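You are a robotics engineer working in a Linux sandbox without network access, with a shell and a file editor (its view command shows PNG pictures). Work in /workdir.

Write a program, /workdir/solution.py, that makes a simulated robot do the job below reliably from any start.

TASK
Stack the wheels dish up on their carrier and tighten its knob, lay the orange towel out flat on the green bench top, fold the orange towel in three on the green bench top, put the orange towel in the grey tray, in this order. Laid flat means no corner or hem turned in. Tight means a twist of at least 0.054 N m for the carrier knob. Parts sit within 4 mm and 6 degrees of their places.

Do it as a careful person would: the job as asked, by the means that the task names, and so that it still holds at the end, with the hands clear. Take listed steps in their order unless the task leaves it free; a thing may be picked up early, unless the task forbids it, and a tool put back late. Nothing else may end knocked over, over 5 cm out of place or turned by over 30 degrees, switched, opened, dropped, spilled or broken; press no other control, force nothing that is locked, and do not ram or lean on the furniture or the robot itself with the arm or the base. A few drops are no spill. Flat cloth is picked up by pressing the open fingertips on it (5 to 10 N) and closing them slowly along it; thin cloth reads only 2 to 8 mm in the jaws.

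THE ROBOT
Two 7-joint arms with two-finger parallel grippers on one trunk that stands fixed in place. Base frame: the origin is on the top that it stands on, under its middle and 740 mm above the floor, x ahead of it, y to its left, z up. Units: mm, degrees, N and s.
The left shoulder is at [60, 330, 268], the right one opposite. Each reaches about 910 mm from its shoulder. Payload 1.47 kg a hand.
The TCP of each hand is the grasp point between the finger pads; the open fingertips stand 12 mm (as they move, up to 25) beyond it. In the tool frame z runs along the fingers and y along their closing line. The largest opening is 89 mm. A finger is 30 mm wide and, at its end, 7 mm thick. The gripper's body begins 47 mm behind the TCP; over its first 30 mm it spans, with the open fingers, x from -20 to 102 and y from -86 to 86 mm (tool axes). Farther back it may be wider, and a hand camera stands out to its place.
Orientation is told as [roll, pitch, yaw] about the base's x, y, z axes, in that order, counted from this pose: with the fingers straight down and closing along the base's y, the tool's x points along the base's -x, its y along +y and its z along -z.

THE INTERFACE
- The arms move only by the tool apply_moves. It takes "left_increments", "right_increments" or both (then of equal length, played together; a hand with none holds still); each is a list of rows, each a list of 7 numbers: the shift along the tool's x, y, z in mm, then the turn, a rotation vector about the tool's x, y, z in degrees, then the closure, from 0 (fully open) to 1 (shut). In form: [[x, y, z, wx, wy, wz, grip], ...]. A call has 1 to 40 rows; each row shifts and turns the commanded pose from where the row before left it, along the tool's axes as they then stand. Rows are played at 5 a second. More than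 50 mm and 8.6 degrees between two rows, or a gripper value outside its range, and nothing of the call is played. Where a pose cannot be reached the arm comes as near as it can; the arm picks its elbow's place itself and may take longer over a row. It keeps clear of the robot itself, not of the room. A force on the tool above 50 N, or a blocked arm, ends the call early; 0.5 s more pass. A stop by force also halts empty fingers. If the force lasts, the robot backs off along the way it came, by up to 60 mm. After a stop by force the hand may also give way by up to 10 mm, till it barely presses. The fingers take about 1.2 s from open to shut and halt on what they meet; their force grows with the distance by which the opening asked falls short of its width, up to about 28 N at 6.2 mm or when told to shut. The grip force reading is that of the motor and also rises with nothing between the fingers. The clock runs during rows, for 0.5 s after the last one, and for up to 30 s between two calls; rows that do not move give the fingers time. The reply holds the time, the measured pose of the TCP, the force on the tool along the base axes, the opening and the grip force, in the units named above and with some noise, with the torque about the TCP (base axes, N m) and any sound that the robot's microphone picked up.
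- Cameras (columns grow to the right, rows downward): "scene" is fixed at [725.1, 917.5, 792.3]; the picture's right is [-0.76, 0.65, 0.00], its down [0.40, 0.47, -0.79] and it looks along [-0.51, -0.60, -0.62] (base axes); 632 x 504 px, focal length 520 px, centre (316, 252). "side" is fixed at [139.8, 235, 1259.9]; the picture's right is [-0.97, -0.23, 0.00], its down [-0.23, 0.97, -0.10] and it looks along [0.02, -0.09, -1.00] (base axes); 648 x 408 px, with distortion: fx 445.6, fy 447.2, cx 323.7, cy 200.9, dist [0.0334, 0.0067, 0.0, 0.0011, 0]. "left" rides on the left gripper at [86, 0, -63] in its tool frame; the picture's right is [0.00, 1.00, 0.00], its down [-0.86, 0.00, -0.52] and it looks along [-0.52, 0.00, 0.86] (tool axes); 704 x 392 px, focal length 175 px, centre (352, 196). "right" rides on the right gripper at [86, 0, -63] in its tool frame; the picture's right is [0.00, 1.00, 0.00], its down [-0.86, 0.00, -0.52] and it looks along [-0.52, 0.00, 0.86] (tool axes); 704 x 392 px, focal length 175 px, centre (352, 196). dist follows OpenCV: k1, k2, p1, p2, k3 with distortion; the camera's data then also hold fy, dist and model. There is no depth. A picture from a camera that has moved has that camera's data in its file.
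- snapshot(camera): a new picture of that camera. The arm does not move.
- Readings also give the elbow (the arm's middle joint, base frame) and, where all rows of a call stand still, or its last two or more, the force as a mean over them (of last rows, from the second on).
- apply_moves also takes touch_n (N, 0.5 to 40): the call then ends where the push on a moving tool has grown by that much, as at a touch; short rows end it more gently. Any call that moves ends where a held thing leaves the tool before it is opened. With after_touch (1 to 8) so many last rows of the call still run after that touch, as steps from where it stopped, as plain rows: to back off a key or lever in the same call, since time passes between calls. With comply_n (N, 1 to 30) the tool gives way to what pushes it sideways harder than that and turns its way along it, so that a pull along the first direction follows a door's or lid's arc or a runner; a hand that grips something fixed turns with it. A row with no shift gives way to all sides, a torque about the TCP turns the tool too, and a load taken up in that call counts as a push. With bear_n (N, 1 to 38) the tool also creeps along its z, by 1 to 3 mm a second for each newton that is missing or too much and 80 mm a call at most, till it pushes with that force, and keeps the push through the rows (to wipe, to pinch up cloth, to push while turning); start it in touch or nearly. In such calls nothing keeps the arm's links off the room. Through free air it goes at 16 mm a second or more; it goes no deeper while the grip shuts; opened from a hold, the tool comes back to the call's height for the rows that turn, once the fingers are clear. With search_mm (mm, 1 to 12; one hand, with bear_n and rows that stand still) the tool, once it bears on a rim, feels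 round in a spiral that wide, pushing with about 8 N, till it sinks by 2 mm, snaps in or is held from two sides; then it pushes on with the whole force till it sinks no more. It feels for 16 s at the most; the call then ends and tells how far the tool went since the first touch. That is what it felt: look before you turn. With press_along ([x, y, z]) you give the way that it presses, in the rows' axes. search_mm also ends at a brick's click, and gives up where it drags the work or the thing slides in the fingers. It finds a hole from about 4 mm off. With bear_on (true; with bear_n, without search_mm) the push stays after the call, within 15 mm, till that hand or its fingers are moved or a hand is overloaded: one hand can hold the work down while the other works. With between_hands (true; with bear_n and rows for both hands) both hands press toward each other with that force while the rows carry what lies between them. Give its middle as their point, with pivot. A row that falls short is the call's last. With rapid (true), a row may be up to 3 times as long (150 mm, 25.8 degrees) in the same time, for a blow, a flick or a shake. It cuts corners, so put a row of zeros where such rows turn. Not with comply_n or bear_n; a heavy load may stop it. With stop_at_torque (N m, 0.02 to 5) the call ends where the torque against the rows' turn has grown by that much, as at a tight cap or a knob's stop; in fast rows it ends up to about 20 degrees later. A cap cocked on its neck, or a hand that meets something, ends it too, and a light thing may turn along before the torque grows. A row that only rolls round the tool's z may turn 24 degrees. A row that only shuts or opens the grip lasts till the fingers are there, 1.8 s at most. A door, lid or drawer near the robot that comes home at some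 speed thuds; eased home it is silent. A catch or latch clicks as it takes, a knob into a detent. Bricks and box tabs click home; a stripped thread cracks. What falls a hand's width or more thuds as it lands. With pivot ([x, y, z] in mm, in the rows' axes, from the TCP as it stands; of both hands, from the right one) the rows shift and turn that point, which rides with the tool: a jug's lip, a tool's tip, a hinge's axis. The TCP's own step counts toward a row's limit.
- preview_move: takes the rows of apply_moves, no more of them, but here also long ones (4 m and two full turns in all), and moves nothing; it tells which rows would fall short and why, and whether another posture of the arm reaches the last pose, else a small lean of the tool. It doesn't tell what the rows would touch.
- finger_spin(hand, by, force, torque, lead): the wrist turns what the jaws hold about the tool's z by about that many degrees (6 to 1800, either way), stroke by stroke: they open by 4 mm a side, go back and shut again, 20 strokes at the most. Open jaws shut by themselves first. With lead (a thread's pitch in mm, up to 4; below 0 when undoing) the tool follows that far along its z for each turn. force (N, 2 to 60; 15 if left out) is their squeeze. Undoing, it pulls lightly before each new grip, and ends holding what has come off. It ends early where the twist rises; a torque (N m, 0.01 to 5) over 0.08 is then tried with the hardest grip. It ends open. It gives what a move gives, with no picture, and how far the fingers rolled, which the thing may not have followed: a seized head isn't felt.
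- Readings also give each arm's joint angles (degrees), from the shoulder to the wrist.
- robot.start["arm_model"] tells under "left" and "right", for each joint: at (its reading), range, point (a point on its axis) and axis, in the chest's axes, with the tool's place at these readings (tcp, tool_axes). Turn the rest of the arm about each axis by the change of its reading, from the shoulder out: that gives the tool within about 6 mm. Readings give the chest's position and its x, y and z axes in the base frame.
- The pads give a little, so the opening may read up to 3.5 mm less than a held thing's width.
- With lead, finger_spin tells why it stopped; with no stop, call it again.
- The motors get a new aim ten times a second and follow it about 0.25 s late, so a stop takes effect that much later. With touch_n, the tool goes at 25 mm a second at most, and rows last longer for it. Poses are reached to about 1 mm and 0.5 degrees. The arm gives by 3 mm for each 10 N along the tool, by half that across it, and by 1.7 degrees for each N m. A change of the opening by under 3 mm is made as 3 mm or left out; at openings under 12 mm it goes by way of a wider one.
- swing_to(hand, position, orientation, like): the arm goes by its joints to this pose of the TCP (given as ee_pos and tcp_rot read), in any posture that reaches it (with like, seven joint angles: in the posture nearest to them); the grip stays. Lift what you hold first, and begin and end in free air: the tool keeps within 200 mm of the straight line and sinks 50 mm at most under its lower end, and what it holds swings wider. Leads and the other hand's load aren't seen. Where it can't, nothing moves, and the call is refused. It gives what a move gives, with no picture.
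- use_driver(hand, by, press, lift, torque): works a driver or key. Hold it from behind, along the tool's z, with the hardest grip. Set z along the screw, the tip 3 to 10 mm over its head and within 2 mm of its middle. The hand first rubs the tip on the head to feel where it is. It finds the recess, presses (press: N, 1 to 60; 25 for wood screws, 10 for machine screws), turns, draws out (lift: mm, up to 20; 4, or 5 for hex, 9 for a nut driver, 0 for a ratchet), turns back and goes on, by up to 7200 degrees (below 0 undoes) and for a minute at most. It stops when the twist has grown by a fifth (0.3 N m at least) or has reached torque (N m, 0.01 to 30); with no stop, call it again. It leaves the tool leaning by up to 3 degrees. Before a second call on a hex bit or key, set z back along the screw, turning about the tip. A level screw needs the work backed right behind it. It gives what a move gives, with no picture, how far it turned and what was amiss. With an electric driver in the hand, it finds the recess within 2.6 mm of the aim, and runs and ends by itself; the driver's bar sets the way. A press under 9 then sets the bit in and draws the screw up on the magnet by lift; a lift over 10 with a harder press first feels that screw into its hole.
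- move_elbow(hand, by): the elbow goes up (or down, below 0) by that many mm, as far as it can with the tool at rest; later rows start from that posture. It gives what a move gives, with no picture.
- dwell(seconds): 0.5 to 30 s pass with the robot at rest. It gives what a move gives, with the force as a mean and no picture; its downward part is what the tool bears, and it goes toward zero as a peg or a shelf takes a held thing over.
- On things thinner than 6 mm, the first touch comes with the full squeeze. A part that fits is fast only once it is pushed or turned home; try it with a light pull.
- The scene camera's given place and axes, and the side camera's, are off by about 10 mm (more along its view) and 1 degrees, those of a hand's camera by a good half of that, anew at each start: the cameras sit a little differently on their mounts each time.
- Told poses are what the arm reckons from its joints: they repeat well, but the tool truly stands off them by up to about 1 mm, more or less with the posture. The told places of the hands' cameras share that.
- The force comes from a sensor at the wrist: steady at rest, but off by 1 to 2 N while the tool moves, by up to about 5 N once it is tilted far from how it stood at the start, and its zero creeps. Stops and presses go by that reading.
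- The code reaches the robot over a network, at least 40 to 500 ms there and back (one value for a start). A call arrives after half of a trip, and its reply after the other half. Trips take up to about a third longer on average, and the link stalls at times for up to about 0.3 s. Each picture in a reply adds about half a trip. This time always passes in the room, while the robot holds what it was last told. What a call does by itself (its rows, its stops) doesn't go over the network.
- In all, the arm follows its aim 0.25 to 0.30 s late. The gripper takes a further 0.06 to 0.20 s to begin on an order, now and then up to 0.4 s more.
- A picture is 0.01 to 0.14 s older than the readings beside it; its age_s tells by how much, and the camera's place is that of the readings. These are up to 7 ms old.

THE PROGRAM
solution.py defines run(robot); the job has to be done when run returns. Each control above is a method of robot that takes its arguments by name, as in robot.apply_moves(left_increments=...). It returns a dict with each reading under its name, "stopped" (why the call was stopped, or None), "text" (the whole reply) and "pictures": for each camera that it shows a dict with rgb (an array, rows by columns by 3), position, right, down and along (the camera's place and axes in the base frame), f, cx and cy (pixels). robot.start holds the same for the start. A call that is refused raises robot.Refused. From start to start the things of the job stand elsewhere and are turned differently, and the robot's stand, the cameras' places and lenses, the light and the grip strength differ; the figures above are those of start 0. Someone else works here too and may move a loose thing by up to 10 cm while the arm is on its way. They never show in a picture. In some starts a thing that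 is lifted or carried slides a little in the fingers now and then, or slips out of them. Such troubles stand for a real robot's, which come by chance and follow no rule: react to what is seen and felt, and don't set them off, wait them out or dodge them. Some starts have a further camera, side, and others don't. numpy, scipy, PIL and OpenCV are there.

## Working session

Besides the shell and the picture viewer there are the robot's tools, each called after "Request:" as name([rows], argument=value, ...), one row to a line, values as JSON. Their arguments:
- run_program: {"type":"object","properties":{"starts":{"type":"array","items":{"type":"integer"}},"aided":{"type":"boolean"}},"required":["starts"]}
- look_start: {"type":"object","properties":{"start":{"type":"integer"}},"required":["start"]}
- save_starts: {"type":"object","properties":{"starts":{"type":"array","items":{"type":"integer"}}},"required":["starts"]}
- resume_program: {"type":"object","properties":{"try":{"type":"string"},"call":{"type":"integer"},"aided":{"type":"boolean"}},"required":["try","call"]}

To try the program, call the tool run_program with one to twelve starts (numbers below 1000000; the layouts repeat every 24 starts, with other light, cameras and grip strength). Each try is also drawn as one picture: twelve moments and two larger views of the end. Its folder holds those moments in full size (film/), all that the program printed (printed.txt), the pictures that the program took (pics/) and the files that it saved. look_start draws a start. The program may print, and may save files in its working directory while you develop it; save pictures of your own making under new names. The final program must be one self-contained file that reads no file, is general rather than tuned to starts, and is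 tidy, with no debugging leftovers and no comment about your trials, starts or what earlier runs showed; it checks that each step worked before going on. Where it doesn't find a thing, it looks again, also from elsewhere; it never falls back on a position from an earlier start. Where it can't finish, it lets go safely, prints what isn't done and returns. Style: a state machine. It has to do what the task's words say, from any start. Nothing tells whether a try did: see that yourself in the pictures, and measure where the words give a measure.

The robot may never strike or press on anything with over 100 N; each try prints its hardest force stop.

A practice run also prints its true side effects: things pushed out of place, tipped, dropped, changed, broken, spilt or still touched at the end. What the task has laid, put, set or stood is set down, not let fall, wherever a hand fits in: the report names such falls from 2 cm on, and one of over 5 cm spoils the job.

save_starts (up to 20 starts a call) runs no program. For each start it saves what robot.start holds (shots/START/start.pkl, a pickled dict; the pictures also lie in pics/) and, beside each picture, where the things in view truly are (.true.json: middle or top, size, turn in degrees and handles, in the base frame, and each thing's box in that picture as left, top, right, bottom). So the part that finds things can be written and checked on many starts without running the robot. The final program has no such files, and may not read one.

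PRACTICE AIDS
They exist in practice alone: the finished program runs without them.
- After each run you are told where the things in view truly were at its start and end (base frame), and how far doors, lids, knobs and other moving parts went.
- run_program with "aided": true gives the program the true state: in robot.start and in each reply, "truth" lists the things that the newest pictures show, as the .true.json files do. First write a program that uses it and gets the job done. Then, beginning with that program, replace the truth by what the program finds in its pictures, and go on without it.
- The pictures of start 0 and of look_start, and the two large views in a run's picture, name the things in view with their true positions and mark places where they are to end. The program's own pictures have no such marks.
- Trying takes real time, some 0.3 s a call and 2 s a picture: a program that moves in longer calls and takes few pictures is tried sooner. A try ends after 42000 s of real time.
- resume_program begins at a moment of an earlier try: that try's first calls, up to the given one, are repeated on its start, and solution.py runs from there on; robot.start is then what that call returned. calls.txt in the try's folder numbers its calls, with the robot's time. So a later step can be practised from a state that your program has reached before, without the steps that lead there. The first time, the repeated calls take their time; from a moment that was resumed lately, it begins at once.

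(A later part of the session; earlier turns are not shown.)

```bash
cd /workdir; for r in 031 033 034; do python3 dev/tale.py $r $(ls -d runs/${r}_start* | sed 's/.*start//') | sed -E 's/FOLD#([0-9]+) [0-9]+ [0-9]+x.*/FOLD#\1/; s/\{[^}]*\}/{!}/g; s/ s[0-9]+//g; s/#[0-9]+//g' | cut -c1-420; done
```

```text
192 @362.2 34 | 80 | {!} 34 | 44 | one 54 | {!} 35 | 33 | one 49 | 64 | {!} 55 | 72 | 88 (21) | 83 | miss 83 | 90 (29) d30 91 (25) | 93 (30) d45 94 (16) d35 94 (14) | 88 (37) d45 93 (14) d45 94 (10) | 93 (14) d45 95 (9) FOLD
193 @263.6 31 | 79 | 83 | 83 | 97 (8) d30 99 (9) d15 99 (7) d20 99 (8) d35 99 (6) | 95 (12) d15 98 (6) d15 97 (7) d20 98 (7) d20 99 (6) | 96 (11) d15 99 (6) d20 99 (13) d25 100 (6) d30 98 (6) | 97 (10) d15 99 (6) FOLD
194 @287.0 36 | 95 (2) d45 97 (-2) FOLD
195 @303.8 42 | 80 | 96 (-1) d45 97 (-4) FOLD
196 {!} @347.4 31 | 67 | 94 (23) d45 96 (15) d15 96 (16) | 96 (14) d25 98 (10) | 94 (19) d25 97 (15) | 96 (16) d20 97 (9) d30 97 (9) d45 98 (6) d35 98 (8) | 94 (18) d35 97 (10) d35 98 (7) d25 99 (6) d25 99 (6) | 93 (16) d15 95 (9) d25 98 (9) FOLD
197 @309.4 37 | 89 (21) d45 92 (21) | 94 (5) d45 97 (-3) FOLD
198 @368.3 39 | 90 (17) d45 93 (22) | 94 (9) d45 98 (-2) FOLD
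199 {!} {!} @428.3 37 | 66 | 67 | miss 70 | 84 | 88 (6) d45 90 (5) d45 91 (4) d45 91 (4) d45 91 (4) | 95 (12) d45 97 (3) d25 97 (2) FOLD
200 @278.8 43 | 88 (45) d45 91 (43) | 96 (10) d45 99 (-4) FOLD
201 {!} @423.4 38 | 89 (17) d45 92 (23) | 97 (10) d45 98 (0) d45 98 (-2) FOLD
202 @323.5 36 | {!} 65 | 55 | 96 (7) d45 97 (-1) FOLD
203 {!} @339.9 42 | 95 (11) d25 95 (11) | 96 (12) d45 98 (2) d45 98 (1) FOLD
204 {!} {!} @383.6 42 | 88 (19) d45 92 (20) | 96 (6) d45 97 (-2) FOLD
205 @262.3 33 | 88 (27) d45 97 (1) d35 97 (0) FOLD
206 @264.7 43 | 94 (15) d10 | TURN 96 (18) d30 96 (10) d25 95 (10) | TURN 93 (13) d30 94 (10) | TURN 84 | 94 (25) d45 97 (6) d25 97 (2) FOLD
207 @304.6 39 | 94 (7) d45 96 (-3) FOLD
208 @255.5 37 | 87 (92) d10 | TURN 76 | 81 | miss 81 | 80 | 62 | {!} REGAIN 78 | 75 | 95 (2) | 93 (7) d30 96 (1) d30 96 (3) FOLD
209 {!} {!} {!} @631.7 35 | miss 35 | 34 | one 44 | {!} REGAIN 40 | miss 39 | one 47 | one 46 | one 42 | 80 | 81 | miss 82 | 94 (13) | 83 | 94 (11) | 94 (10) d40 96 (8) BRUSH13 97 (6) | TURN 95 (14) d45 97 (7) d45 98 (6) BRUSH12 97 (6) d45 97 (8) d40 98 (5) | TURN 97 (-3) d30 98 (-3) FOLD miss 95 (10) d45 98 (-2) FOLD 96 (0) FOLD
210 {!} @336.3 40 | 89 | 91 (32) d45 95 (14) d25 97 (15) | TURN 97 (11) d45 99 (9) d45 99 (2) FOLD
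211 @290.6 40 | {!} REGAIN 90 (31) d45 94 (15) d20 95 (11) | {!} REGAIN 95 (11) d30 97 (-2) FOLD
217 @325.9 31 | 81 | 81 | {!} 95 (10) d30 97 (-1) FOLD
220 @256.4 31 | 48 | {!} REGAIN 75 | 82 | 88 (62) d25 95 (24) d10 | TURN 97 (9) d15 98 (8) d20 99 (3) d30 100 (4) d20 99 (4) | TURN 98 (-1) d25 98 (-4) FOLD
223 @292.9 37 | 83 | 93 (20) d45 94 (19) | 97 (3) d45 97 (-1) FOLD
227 {!} @562.0 42 | 92 (9) d30 96 (4) d45 96 (1) FOLD
240 @254.8 34 | 76 | 92 (47) d45 94 (29) d40 95 (23) | TURN 90 (28) d45 91 (24) | TURN 88 (26) | 89 (28) | 96 (12) d45 99 (-1) FOLD
242 {!} @316.4 36 | 96 (3) d45 97 (-1) FOLD
243 @246.3 41 | 80 | 97 (0) d45 98 (-3) FOLD
244 {!} {!} {!} {!}
245 {!} @371.1 37 | 87 (25) d45 93 (22) | 95 (11) d45 98 (-2) FOLD
246 @245.9 39 | 97 (2) d40 98 (0) d45 98 (-1) FOLD
248 @280.9 43 | 88 (43) d45 91 (42) | 96 (14) d45 98 (0) FOLD
249 @287.8 38 | 90 (25) d45 93 (23) | 95 (10) d45 97 (-2) FOLD
250 @265.2 37 | 97 (1) d45 98 (-3) FOLD
251 @254.4 42 | 94 (17) d30 97 (7) d30 96 (7) d45 97 (-1) FOLD
253 @233.6 33 | 63 | 87 (23) d45 90 (21) | {!} REGAIN 97 (7) d45 99 (2) d25 99 (1) FOLD
256 @278.9 37 | 90 | 95 (2) | {!} 95 (2) | {!} 95 (2) | one 66 | 65 | {!} REGAIN 55 | one 58 | one 61 | one 54 | one 61 | 70 | 70 | 82 | 95 (11) d45 96 (3) d40 98 (-3) FOLD
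```

```bash
cd /workdir; wc -l src/*; cat dev/build.sh; cat src/z_run.py
```

```text
   500 src/a_core.py
   472 src/b_vision.py
   274 src/c_cell.py
   434 src/d_wheels.py
   331 src/e_cloth.py
   406 src/f_towel.py
    93 src/z_run.py
  2510 total
#!/bin/bash
# build.sh dev|final
cd /workdir
if [ "$1" = final ]; then cat src/[a-z]_*.py | grep -v '"DEV\|# DEV' > solution.py; else cat src/[a-z]_*.py dev/logwrap.py dev/states.py $2 > solution.py; fi
python3 -m py_compile solution.py && wc -l solution.py


# ----------------------------------------------------------------------------- state machine

TIME_LIMIT = 3000.0  # s; then the robot gives up
MOST_VISITS = {State.FREE_HANDS: 20, State.RETRIEVE_WHEEL: 10, State.SET_ASIDE: 14, State.TURN_OVER: 14, State.TAKE_OFF_WHEEL: 6, State.TIGHTEN_KNOB: 6,
               State.LIFT_TOWEL: 36, State.LAY_TOWEL: 60, State.SMOOTH_TOWEL: 60, State.SCOOP_TOWEL: 30, State.CHECK_TOWEL: 150}
TAKING_HOLD = (State.LIFT_TOWEL, State.SMOOTH_TOWEL, State.BRUSH_CORNER, State.FOLD_TOWEL, State.SCOOP_TOWEL)


class Job:
    def __init__(self, robot):
        self.robot, self.cell = robot, Cell(robot)
        self.carrier, self.towel = CarrierWork(self.cell), TowelWork(self.cell)
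        self.handlers = {
            State.SURVEY: self.survey,
            State.CHECK_CARRIER: self.carrier.check_carrier,
            State.RETRIEVE_WHEEL: self.carrier.retrieve_wheel,
            State.PICK_PART: self.carrier.pick_part,
            State.TURN_OVER: self.carrier.turn_over,
            State.SET_ASIDE: self.carrier.set_aside,
            State.BRING_OVER_ROD: self.carrier.bring_over_rod,
            State.THREAD_WHEEL: self.carrier.thread_wheel,
            State.TAKE_OFF_WHEEL: self.carrier.take_off_wheel,
            State.START_KNOB: self.carrier.start_knob,
            State.TIGHTEN_KNOB: self.carrier.tighten_knob,
            State.CHECK_TOWEL: self.towel.check_towel,
            State.LIFT_TOWEL: self.towel.lift_towel,
            State.REGAIN_TOWEL: self.towel.regain_towel,
            State.LAY_TOWEL: self.towel.lay_towel,
            State.SMOOTH_TOWEL: self.towel.smooth_towel,
            State.BRUSH_CORNER: self.towel.brush_corner,
            State.FOLD_TOWEL: self.towel.fold_towel,
            State.SCOOP_TOWEL: self.towel.scoop_towel,
            State.STOW_TOWEL: self.towel.stow_towel,
            State.CHECK_TRAY: self.towel.check_tray,
            State.FREE_HANDS: self.free_hands,
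        }

    def survey(self):
        self.cell.survey()
        if self.cell.carrier is None:
            raise Setback("the carrier is not in view")
        return State.CHECK_TOWEL if self.carrier.knob_is_tight else State.CHECK_CARRIER

    def free_hands(self):
        self.cell.free_hands()
        return State.SURVEY

    def step(self, state):
        """Run one state and return the next."""
        try:
            return self.handlers[state]()
        except (Setback, self.robot.Refused) as trouble:
            print(f"{state.name}: {trouble}")
            return self.recovery(state, trouble)

    def recovery(self, state, trouble):
        """The state that follows a setback."""
        if state is State.BRING_OVER_ROD and self.carrier.holds_part():
            return State.SET_ASIDE
        if state in (State.LIFT_TOWEL, State.LAY_TOWEL) and self.towel.may_lay_again():
            return State.REGAIN_TOWEL
        if state in (State.SCOOP_TOWEL, State.STOW_TOWEL) and self.towel.may_stow_again():
            return State.STOW_TOWEL
        if state in TAKING_HOLD and isinstance(trouble, NoWay):
            return State.CHECK_TOWEL
        return State.FREE_HANDS

    def undone(self):
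        steps = {"stack the wheels": self.cell.stacked == WHEEL_COUNT, "tighten the knob": self.carrier.knob_is_tight,
                 "lay the towel out flat": self.towel.was_flat, "fold the towel in three": self.towel.is_pleated,
                 "put the towel in the tray": self.towel.is_stowed}
        return [step for step, done in steps.items() if not done]

    def run(self):
        state, visits = State.SURVEY, Counter()
        while (state is not State.DONE and visits[state] < MOST_VISITS.get(state, 40)
               and (self.cell.arms.reading["clock"] < TIME_LIMIT or any(map(self.cell.arms.holds, HANDS)))):
            visits[state] += 1
            print("DEV", state.name, self.robot.n, self.cell.arms.reading["clock"], self.cell.stacked, self.cell.carrier)
            if state is State.CHECK_TOWEL and visits[state] == 1: print("DEV mounts", {h: m.round(3).tolist() for h, m in self.cell.hand_eye.mount.items()})
            state = self.step(state)
        try:
            self.cell.free_hands()
            self.cell.park()
        except (Setback, self.robot.Refused) as trouble:
            print(f"The arms are not parked: {trouble}")
        print("Not done: " + ", ".join(self.undone()) if self.undone() else "The job is done.")


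def run(robot):
    Job(robot).run()
```

```bash
cd /workdir; cat src/f_towel.py
```

```text
# --------------------------------------------------------------------------------- the towel

HEM_INSET = 12.0  # of a pinch, from the edge of the cloth
CREASE_AT = 115.0  # a third of the towel's length, less what the bends take up
STRIP_HANG = 240.0  # of the folded towel, held by one end
SCOOPS = ((20.0, 56.0), (-20.0, 66.0), (-25.0, 52.0), (30.0, 70.0), (10.0, 62.0))  # twist and opening, tried in turn
MOST_DRAGS, FLAT_WITHIN, FOLD_SLACK = 4, 3.0, 30.0
ROUNDING = 8.5  # the bluntness that even a flat corner may show

# The two corners of a short hem, the blunter one, and by how many mm the hem misses lying flat (below 0 where it does).
Hem = namedtuple("Hem", "left right blunter flaw")


def corner_hold(corner, line):
    """A hold just inside the corner, across whichever of its sides runs more nearly along the line."""
    turn = min((wrap(bearing(arm) - line, 180.0) for arm in corner.arms), key=abs)
    return Hold(corner.point + corner.inward * (17.0 if corner.merit > 0.6 else 23.0), line + turn)


def pair_merit(outline, one, two):
    """How much two corners look like the ends of one short hem."""
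    line, apart = two.point - one.point, length(two.point - one.point)
    aimed = [max(arm @ unit(way * line) for arm in corner.arms) for corner, way in ((one, 1), (two, -1))]
    steps = (one.index - two.index) % len(outline.points)
    run = Outline.STEP * min(steps, len(outline.points) - steps)
    whole = math.exp(-((apart - TOWEL_WIDTH) / 14.0) ** 2 - ((run - apart) / 25.0) ** 2)
    return (one.merit + two.merit + 0.4 * sum(aimed) + whole
            - max(run - 290.0, 0.0) / 70.0 - max(170.0 - run, 0.0) / 50.0 - max(apart - 275.0, 0.0) / 100.0)


def ends_of(oblong):
    """The middles of the two short sides, by their bearings."""
    return {end: oblong.centre + compass(end) * oblong.length / 2 for end in (oblong.angle, oblong.angle + 180.0)}


def lift_stations(station, middle, hang):
    """Stations that draw a lying cloth up over its middle without dragging it."""
    return [np.array([*(station[:2] + part * (middle - station[:2])), z, station[3], 0.94 * station[4]])
            for part, z in ((0.0, station[2] + 35.0), (0.3, 0.55 * hang), (1.0, hang + 10.0))]


def fold_shifts(way, travel):
    """Shifts that carry a crease `travel` along the way, high enough to lift the trailing layer off the rest."""
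    return [np.array([*(compass(way) * run), z]) for run, z in (
        (5.0, 25.0), (50.0, 60.0), (110.0, 92.0), (travel - 74.0, 80.0), (travel - 39.0, 57.0), (travel - 12.0, 27.0), (travel, 8.0))]


class TowelWork:
    """The states that lay the towel out, fold it and put it in the tray."""

    def __init__(self, cell):
        self.cell, self.arms = cell, cell.arms
        self.outline = self.shape = self.clasp = self.hung_hem = None
        self.lay_side = self.lay_way = self.drag_way = 0.0
        self.drags = self.scoops = 0
        self.leeway = -15.0  # grows with each lift of the open towel: lifts crease it, till a small flaw is the lesser evil
        self.ways_tried = []  # of laying down what the hands hold
        self.spreads = []  # how much of the towel lay open at each lift by two corners
        self.flaws = []  # by how much it missed lying flat, each time since it was laid down
        self.next_hem = np.zeros(2)  # the direction of the hem by which it is best lifted
        self.hems_curl = self.was_brushed = self.was_held_lengthwise = False
        self.lies_flat = self.was_flat = self.is_pleated = self.is_stowed = False

    # Sensing.

    def see_towel(self):
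        cell = self.cell
        if cell.towel is None:
            raise Setback("the towel is not in view")
        long_way = self.shape.angle if self.shape else 0.0
        size = (TOWEL_WIDTH, TOWEL_LENGTH / 3) if self.is_pleated else (TOWEL_LENGTH, TOWEL_WIDTH)
        for z in (245.0, 300.0):
            view = cell.look_down_on(oblong_corners(Oblong(cell.towel, long_way, *size), -30.0), z)
            self.outline = Outline(view, cell.towel, cell.floor(cell.towel) + (6.0 if self.is_pleated else 2.0))
            moved = length(self.outline.box.centre - cell.towel)
            cell.towel, long_way = self.outline.box[:2]
            if self.outline.is_whole and moved < 90.0:
                break
        self.shape = self.outline.box
        cell.notice_moves(view)
        print("DEV outline", np.round([*cell.towel, *self.outline.box[1:], self.outline.area / 910.0]), self.outline.is_whole)

    def see_hem(self, way):
        """The short hem on that side, from right above it, where a raised edge does not look longer."""
        box = self.shape
        strip = Oblong(box.centre + compass(way) * box.length / 2, way, 0.0, box.width)
        outline = Outline(self.cell.look_down_on(oblong_corners(strip, -30.0), 170.0, ahead=75.0), box.centre)
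        left, right = outline.tip(way + 45.0), outline.tip(way - 45.0)
        blunter = max(outline.square_tip(way + 45.0), outline.square_tip(way - 45.0), key=lambda tip: tip.bluntness)
        flaws = (TOWEL_WIDTH - 14.0 - length(left - right), outline.shortfalls(left, right).max() - 7.0,
                 blunter.bluntness - ROUNDING, -3.0 - self.cell.clearance(resampled([left, right], 20)).min())
        print("DEV hem", round(way), np.round(flaws), round(blunter.way))
        return Hem(left, right, blunter, max(flaws))

    def spread(self):
        """The share of the towel's area that its outline covers."""
        return self.outline.area / (TOWEL_LENGTH * TOWEL_WIDTH)

    def is_spread(self):
        """Whether the towel is nearly all open, and nearly all on the free bench."""
        return (self.spread() > 0.85 and abs(self.shape.width - TOWEL_WIDTH) < 24.0
                and self.cell.clearance(self.outline.points).min() > -25.0)

    def is_flat(self):
        """Whether all four sides are full and all four corners square. If not, the worse hem is to trail or hang."""
        ahead, behind = self.see_hem(self.drag_way), self.see_hem(self.drag_way + 180.0)
        side_flaw = TOWEL_LENGTH - 14.0 - min(length(ahead.left - behind.right), length(ahead.right - behind.left))
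        self.flaws.append(max(ahead.flaw, behind.flaw, side_flaw))
        print("DEV flat", np.round([length(ahead.left - behind.right), length(ahead.right - behind.left)]), round(self.flaws[-1], 1))
        if ahead.flaw > max(behind.flaw, 0.0):
            self.drag_way += 180.0
        self.next_hem = compass(self.drag_way)
        self.hems_curl = side_flaw > max(ahead.flaw, behind.flaw) + FLAT_WITHIN
        self.hung_hem = min(ahead, behind, key=lambda hem: hem.left @ compass(self.lay_way) + hem.right @ compass(self.lay_way))
        return self.flaws[-1] < FLAT_WITHIN * (self.drags > 1) + max(self.leeway, 0.0)

    def is_folded(self):
        """Whether the outline is that of the towel folded in three."""
        box = self.outline.box
        print("DEV shape", np.round(box[2:]), round(self.outline.area / (box.length * box.width), 3))
        return (max(abs(box.length - TOWEL_WIDTH), abs(box.width - TOWEL_LENGTH / 3)) < FOLD_SLACK
                and self.outline.area > (box.length - FOLD_SLACK / 2) * (box.width - FOLD_SLACK / 2))

    def lies_in_tray(self):
        return self.cell.tray is not None and tray_outline(self.cell.tray).gap(self.outline.points).max() < 6.0

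    def may_lay_again(self):
        return any(map(self.arms.holds, HANDS)) and len(self.ways_tried) < 4

    def may_stow_again(self):
        return self.may_lay_again() and self.clasp.is_holding()

    # Planning.

    def has_creased_corner(self):
        """Whether a corner has stayed turned in though it hung from the open towel."""
        return (self.is_spread() and self.drags > 0 and self.spreads[-1:] > [0.85]
                and self.hung_hem.blunter.bluntness > ROUNDING + FLAT_WITHIN)

    def is_worth_smoothing(self):
        """Whether the towel lies open, and has no gross flaw or crease that the last drag left as it was."""
        is_stubborn = (len(self.flaws) > 1 and abs(self.flaws[-1] - self.flaws[-2]) < 6.0
                       and (self.flaws[-1] > 10.0 or self.has_creased_corner()))
        return self.is_spread() and self.drags < MOST_DRAGS and not is_stubborn and not self.was_held_lengthwise

    def stronger_remedy(self):
        return State.BRUSH_CORNER if self.has_creased_corner() and not self.was_brushed else State.LIFT_TOWEL

    def idle_lifts(self):
        """How many lifts in a row have not opened the towel any further."""
        gains = [spread > max(self.spreads[:index], default=0.0) + 0.03 for index, spread in enumerate(self.spreads)]
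        return gains[::-1].index(True)

    def corner_pairs(self):
        """(merit, clasp) for the pairs of corners that look most like the ends of a short hem."""
        corners, change = self.outline.corners(), 0.2 + 0.3 * min(self.idle_lifts() + len(self.flaws), 2)
        pairs = sorted(((pair_merit(self.outline, one, two) + change * self.next_hem @ unit(one.point + two.point - 2 * self.cell.towel),
                         one, two) for one, two in product(corners, corners)
                        if length(one.point - two.point) > 140.0 and abs(wrap(bearing(one.point - two.point) - 90.0)) < 100.0),
                       key=lambda pair: -pair[0])
        for merit, one, two in pairs[:5]:
            line = bearing(one.point - two.point)
            yield merit, plan_clasp(self.cell, {"left": corner_hold(one, line), "right": corner_hold(two, line)})

    def long_sides(self):
        """(merit, clasp) for the long sides. One that is turned in runs less straight, and falls open if it hangs."""
        box, outline = self.shape, self.outline
        for way in (box.angle + 90.0, box.angle - 90.0):
            bend = outline.shortfalls(outline.tip(way + 45.0), outline.tip(way - 45.0))[2:-2].std()
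            for clasp in self.hem_clasps(Oblong(box.centre, way, box.width, box.length), way + 180.0, 16.0, (25.0, 45.0)):
                yield 5.0 + 0.8 * self.next_hem @ compass(way) - 0.3 * min(bend, 4.0), clasp

    def choose_clasp(self):
        """A short hem; a long side where that has not helped; a single corner where nothing else has."""
        cell, idle, spread = self.cell, self.idle_lifts(), self.spread()
        options = [(0.5 * corner.merit, plan_clasp(cell, {hand: corner_hold(corner, bearing(corner.inward) + 90.0)}))
                   for corner in self.outline.corners() for hand in HANDS]
        options += [(-0.5, plan_clasp(cell, {hand: Hold(cell.towel, 90.0)})) for hand in HANDS]
        if idle < (2 if spread < 0.65 else 7):
            options += self.corner_pairs()
        if idle in (1, 2, 5) and 0.65 < spread < 0.94 and self.shape.length > TOWEL_LENGTH - 36.0:
            options += self.long_sides()
        print("DEV corners", idle, [(round(merit, 1), round(clasp.score)) for merit, clasp in options if len(clasp.holds) == 2])
        return max(options, key=lambda pair: pair[0] + 0.012 * pair[1].score + 0.03 * min(pair[1].score + 35.0, 0.0))[1]

    def inside_hem(self, point, inward, inset):
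        """The point on the line through the given one that lies `inset` inside the outline."""
        line = point + np.outer(np.arange(-20.0, 45.0), compass(inward))
        return next((place for place in line if self.outline.depth(place) >= 0.0), point) + inset * compass(inward)

    def hem_clasps(self, box, inward, inset, margins, onward=()):
        """Two-handed clasps of the hem from which `inward` leads over the cloth, each margin in from its ends."""
        middle = box.centre - compass(inward) * box.length / 2
        for hem in (hem for hem in (wrap(inward + 90.0), wrap(inward - 90.0)) if abs(wrap(hem - 90.0)) < 110.0):
            for margin in margins:
                ends = {hand: middle + SIDE[hand] * compass(hem) * (box.width / 2 - margin) for hand in HANDS}
                clasp = plan_clasp(self.cell, {hand: Hold(self.inside_hem(ends[hand], inward, inset), hem) for hand in HANDS}, onward)
                clasp.score -= 0.3 * (margin - margins[0])
                yield clasp

    def free_run(self, box, way, most):
        """How far, up to `most`, the towel can move this way and stay clear of things."""
        hem, runs = resampled(oblong_corners(box._replace(angle=way))[:2], 20), np.arange(5.0, most + 1.0, 5.0)
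        least = min(14.0, self.cell.clearance(hem).min() - 3.0)
        clear = self.cell.clearance(hem + runs[:, None, None] * compass(way)).min(1) > least
        return runs[np.logical_and.accumulate(clear)].max(initial=0.0)

    def doubt_of(self, way):
        """What speaks against laying the towel down along a way that has failed."""
        return 60.0 * sum(abs(wrap(way - tried)) < 15.0 for tried in self.ways_tried)

    def lay_options(self, site):
        """(merit, way, stations) for laying the hanging towel on the site, best with room to drag it back."""
        hem, span = self.clasp.station[3:]
        ends = hem + wrap(site.angle + 90.0 - hem, 180.0) + np.array([-180.0, 0.0, 180.0])
        for end in ends[(np.abs(wrap(ends - 90.0)) < 112.0) & (np.abs(ends - hem) <= 180.0)] if span else ends:
            for merit, way in ((0.0, end + self.lay_side), (-40.0, end - self.lay_side)):
                for beyond in {0.0, self.free_run(site, way, 45.0 - self.free_run(site, way + 180.0, 25.0))}:
                    lay = lay_stations(site.centre + beyond * compass(way), way, end, span, site.length)
                    stations = [*approach(self.clasp, self.clasp.station, lay[0], site.length), *lay]
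                    ease = self.clasp.plan(stations)[0]
                    yield merit + 0.2 * beyond + ease + 2.0 * min(ease + 8.0, 0.0) - self.doubt_of(way), way, stations

    def choose_lay(self):
        """(site, way, stations); a poorer site is weighed only while it could still win."""
        size = (TOWEL_WIDTH, TOWEL_LENGTH) if self.was_held_lengthwise else (TOWEL_LENGTH, TOWEL_WIDTH)
        best = (-math.inf,)
        for score, site in sorted(lay_sites(self.cell, *size), key=lambda pair: -pair[0]):
            if score - 8.0 > best[0]:
                merit, way, stations = max(self.lay_options(site), key=lambda option: option[0])
                best = max(best, (score + merit, site, way, stations), key=lambda option: option[0])
        return best[1:]

    def drag_option(self, way):
        """(run, clasp) for drawing the towel along this way by the hem on that side."""
        clasp = max(self.hem_clasps(self.shape, way + 180.0, 30.0, (30.0, 50.0)), key=lambda clasp: clasp.score)
        return clasp.slide_range(way, self.free_run(self.shape, way, 45.0)) * (clasp.score > -70.0), clasp

    def scoop_options(self, edges):
        """Every way to scoop at these edges, each given under its bearing from the strip."""
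        return [Scoop(self.cell, hand, edges[end], end, side, *SCOOPS[self.scoops % len(SCOOPS)])
                for hand, end, side in product(HANDS, edges, (-1.0, 1.0))]

    def stow_option(self, scoop, start, way):
        """(merit, stations to the tray, stations into it) for laying the hanging strip down along this way.

        Its tail is drawn over the tray's rim, which keeps it from tucking under. The fingertips stay
        just off the tray's floor, which they would drag along.
        """
        cell, way = self.cell, way - scoop.skew
        ahead = azimuth(scoop.hand, cell.tray.centre) - scoop.to_hem[scoop.hand]
        lay = lay_stations(cell.tray.centre + 7.0 * compass(way), way, ahead + wrap(way - ahead), 0.0, TOWEL_WIDTH, scoop.gathered, 56.0)
        lay[:, 2] += np.where(lay[:, 2] > 20.0, TRAY_HEIGHT, TRAY_FLOOR + 2.0)
        lay = np.insert(lay, -1, raised(lay[-1], 7.0), axis=0)
        there = [*approach(scoop, start, lay[0], STRIP_HANG), raised(lay[0], 20.0)]
        cramped = (0.1 * max(-cell.bench.margin(lay[0]), 0.0) + 0.5 * max(110.0 - length(lay[0, :2] - cell.carrier), 0.0)
                   + 0.25 * max(115.0 - min(post.gap(lay[0]) for post in TRUNK + PEDESTALS), 0.0))
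        return scoop.plan([start, *there, *lay])[0] - cramped - 0.02 * abs(lay[0, 3] - start[3]), there, lay

    def stow_way(self, scoop):
        """(merit, way) of the better direction in which to lay the strip into the tray."""
        start, angle = lift_stations(scoop.station, self.shape.centre, STRIP_HANG)[-1], self.cell.tray.angle
        return max((self.stow_option(scoop, start, way)[0] - self.doubt_of(way), way) for way in (angle, angle + 180.0))

    # States.

    def check_towel(self):
        self.see_towel()
        self.is_pleated = self.is_pleated and self.is_folded()
        self.is_stowed, self.ways_tried = self.is_pleated and self.lies_in_tray(), []
        if self.is_pleated:
            return State.DONE if self.is_stowed else State.SCOOP_TOWEL
        self.drag_way += wrap(self.shape.angle - self.drag_way, 180.0)
        self.lies_flat = self.is_spread() and self.is_flat()
        if self.lies_flat and self.drags:
            return State.FOLD_TOWEL
        return State.SMOOTH_TOWEL if self.is_worth_smoothing() else self.stronger_remedy()

    def lift_towel(self):
        """Lift the towel by its corners and let it hang out. It is to land the same side up, unless its
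        hems curl up or brushing has not reached a corner, which is then tucked under."""
        flip = self.is_spread() and self.drags and (self.hems_curl or self.was_brushed and self.has_creased_corner())
        print("DEV flip" * bool(flip) or "DEV")
        self.leeway += self.is_spread() * (12.0 if self.was_flat else 3.0)
        has_collapsed = self.spread() < max(self.spreads, default=0.0) - 0.2
        self.spreads = self.spreads * (not has_collapsed) + [self.spread()]
        clasp = self.clasp = self.choose_clasp()
        self.spreads *= len(clasp.holds) == 2
        side = wrap(bearing(clasp.station[:2] - self.cell.towel) - clasp.station[3])
        self.lay_side = math.copysign(90.0, -side if flip else side)
        if not clasp.take(self.outline):
            return State.CHECK_TOWEL
        clasp.carry(lift_stations(clasp.station, self.cell.towel, TOWEL_LENGTH))
        if len(clasp.holds) == 2:
            clasp.stretch()
        if not clasp.is_holding():
            raise Setback("the towel slipped out")
        return State.LAY_TOWEL

    def regain_towel(self):
        """Go on from where the hands stand; one that has lost the towel goes to wait at the side."""
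        self.clasp = self.clasp.remaining()
        if len(self.clasp.holds) == 1:
            self.cell.go(self.clasp.poses)
        return State.LAY_TOWEL

    def lay_towel(self):
        """Lay the hanging towel down on a free place."""
        self.was_held_lengthwise = self.clasp.station[4] > TOWEL_WIDTH
        site, way, stations = self.choose_lay()
        self.ways_tried.append(way)
        print("DEV site", np.round([*site.centre, site.angle, self.clasp.station[4]]))
        print("DEV side", "same" if abs(way - stations[-1][3] - self.lay_side) < 1 else "flip", round(way))
        self.clasp.carry(stations)
        self.clasp.let_go()
        self.cell.towel, self.shape, self.next_hem = site.centre, site, compass(way + 180.0)
        self.lay_way, self.drag_way, self.drags, self.was_brushed, self.flaws = way, way + 180.0, 0, False, []
        return State.CHECK_TOWEL

    def smooth_towel(self):
        """Draw the towel along the bench by one hem, under the fingertips, so that the rest pulls straight."""
        way = self.drag_way
        run, clasp = self.drag_option(way)
        if run < 25.0 and not self.lies_flat and self.drag_option(way + 180.0)[0] > run:
            way += 180.0
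            run, clasp = self.drag_option(way)
        print("DEV drag", round(way), run, round(clasp.score))
        self.drags += 1
        if run < 15.0:
            return State.FOLD_TOWEL if self.lies_flat else self.stronger_remedy()
        if clasp.press(self.outline, 16.0, 4.5):
            clasp.slide(run * compass(way))
        return State.CHECK_TOWEL

    def brush_corner(self):
        """Brush outward over a corner that is turned in, with one hand's shut fingers."""
        corner, outward, bluntness = self.hung_hem.blunter
        run = bluntness + 20.0
        hold = Hold(corner - (bluntness + run) * compass(outward), outward + 90.0)
        clasp = max((plan_clasp(self.cell, {hand: hold}, [run * compass(outward)]) for hand in HANDS), key=lambda clasp: clasp.score)
        self.was_brushed = True
        print("DEV brush", corner.round(), round(bluntness), round(clasp.score), clasp.slide_range(outward, run + 5.0))
        if clasp.score > -70.0 and clasp.slide_range(outward, run + 5.0) >= run and clasp.press(self.outline, 0.0, 3.0):
            clasp.brush(run * compass(outward))
        return State.CHECK_TOWEL

    def fold_towel(self):
        """Pinch up a crease a third of the way along and carry it to the far hem, which pleats the towel in three."""
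        shape, options, self.scoops = self.shape, [], 0
        self.was_flat = self.was_flat or self.flaws[-1] < FLAT_WITHIN
        for way in (shape.angle, shape.angle + 180.0):
            strip = Oblong(shape.centre + compass(way) * TOWEL_LENGTH / 3, way + 90.0, TOWEL_WIDTH, TOWEL_LENGTH / 3)
            in_reach = max(scoop.score for scoop in self.scoop_options(ends_of(strip)))
            shifts = fold_shifts(way, shape.length - CREASE_AT - 12.0)
            for clasp in self.hem_clasps(shape, way, CREASE_AT, (25.0, 45.0, 60.0), shifts[2::2]):
                clasp.wrists, stations = Clasp.UNTWISTED, [shifted(clasp.station, by) for by in shifts]
                options.append((clasp.score + clasp.plan(stations)[0] + 0.5 * in_reach, clasp, stations, strip))
        _, clasp, stations, strip = max(options, key=lambda option: option[0])
        print("DEV fold", round(strip.angle - 90), round(clasp.score), round(clasp.station[4]))
        if clasp.take(self.outline):
            clasp.carry(stations, step=16.0)
            clasp.let_go()
            self.cell.towel, self.shape, self.is_pleated = strip.centre, strip, True
            self.leeway = max(self.leeway, 0.0)
        return State.CHECK_TOWEL

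    def scoop_towel(self):
        """Take the folded towel by one end and let it hang."""
        cell, shape = self.cell, self.shape
        if not self.scoops:
            cell.look_at_tray()
        edges = {end: self.inside_hem(edge, end + 180.0, 0.0) for end, edge in ends_of(shape).items()}
        scoop = self.clasp = max(self.scoop_options(edges), key=lambda scoop: scoop.score + self.stow_way(scoop)[0])
        print("DEV stow", scoop.hand, round(scoop.station[3]), round(scoop.score), np.round(self.stow_way(scoop)))
        self.scoops += 1
        if not scoop.take(self.outline):
            return State.CHECK_TOWEL
        high = lift_stations(scoop.station, shape.centre, STRIP_HANG)[1:]
        scoop.go_on_from_here()
        scoop.carry(high, step=24.0)
        if not scoop.is_holding():
            raise Setback("a layer of the towel slipped out")
        return State.STOW_TOWEL

    def stow_towel(self):
        """Bring the hanging strip to the tray, see that the tray is still there, and lay the strip into it."""
        cell, scoop = self.cell, self.clasp
        scoop.go_on_from_here()
        way = self.stow_way(scoop)[1]
        self.ways_tried.append(way)
        scoop.carry(self.stow_option(scoop, scoop.station, way)[1])
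        cell.notice_moves(cell.look(scoop.hand))
        way += wrap(cell.tray.angle - way, 180.0)
        scoop.carry(self.stow_option(scoop, scoop.station, way)[2], step=20.0)
        scoop.let_go(lean=scoop.poses[scoop.hand][4:])
        cell.towel = cell.tray.centre
        return State.CHECK_TRAY

    def check_tray(self):
        cell = self.cell
        self.outline = Outline(cell.look_at_tray(), cell.towel, TRAY_FLOOR + 6.0)
        self.is_stowed = self.is_folded() and self.lies_in_tray()
        print("DEV outline", np.round([*self.outline.box.centre, *self.outline.box[1:], self.outline.area / 910.0]), self.is_stowed)
        return State.DONE if self.is_stowed else State.CHECK_TOWEL
```

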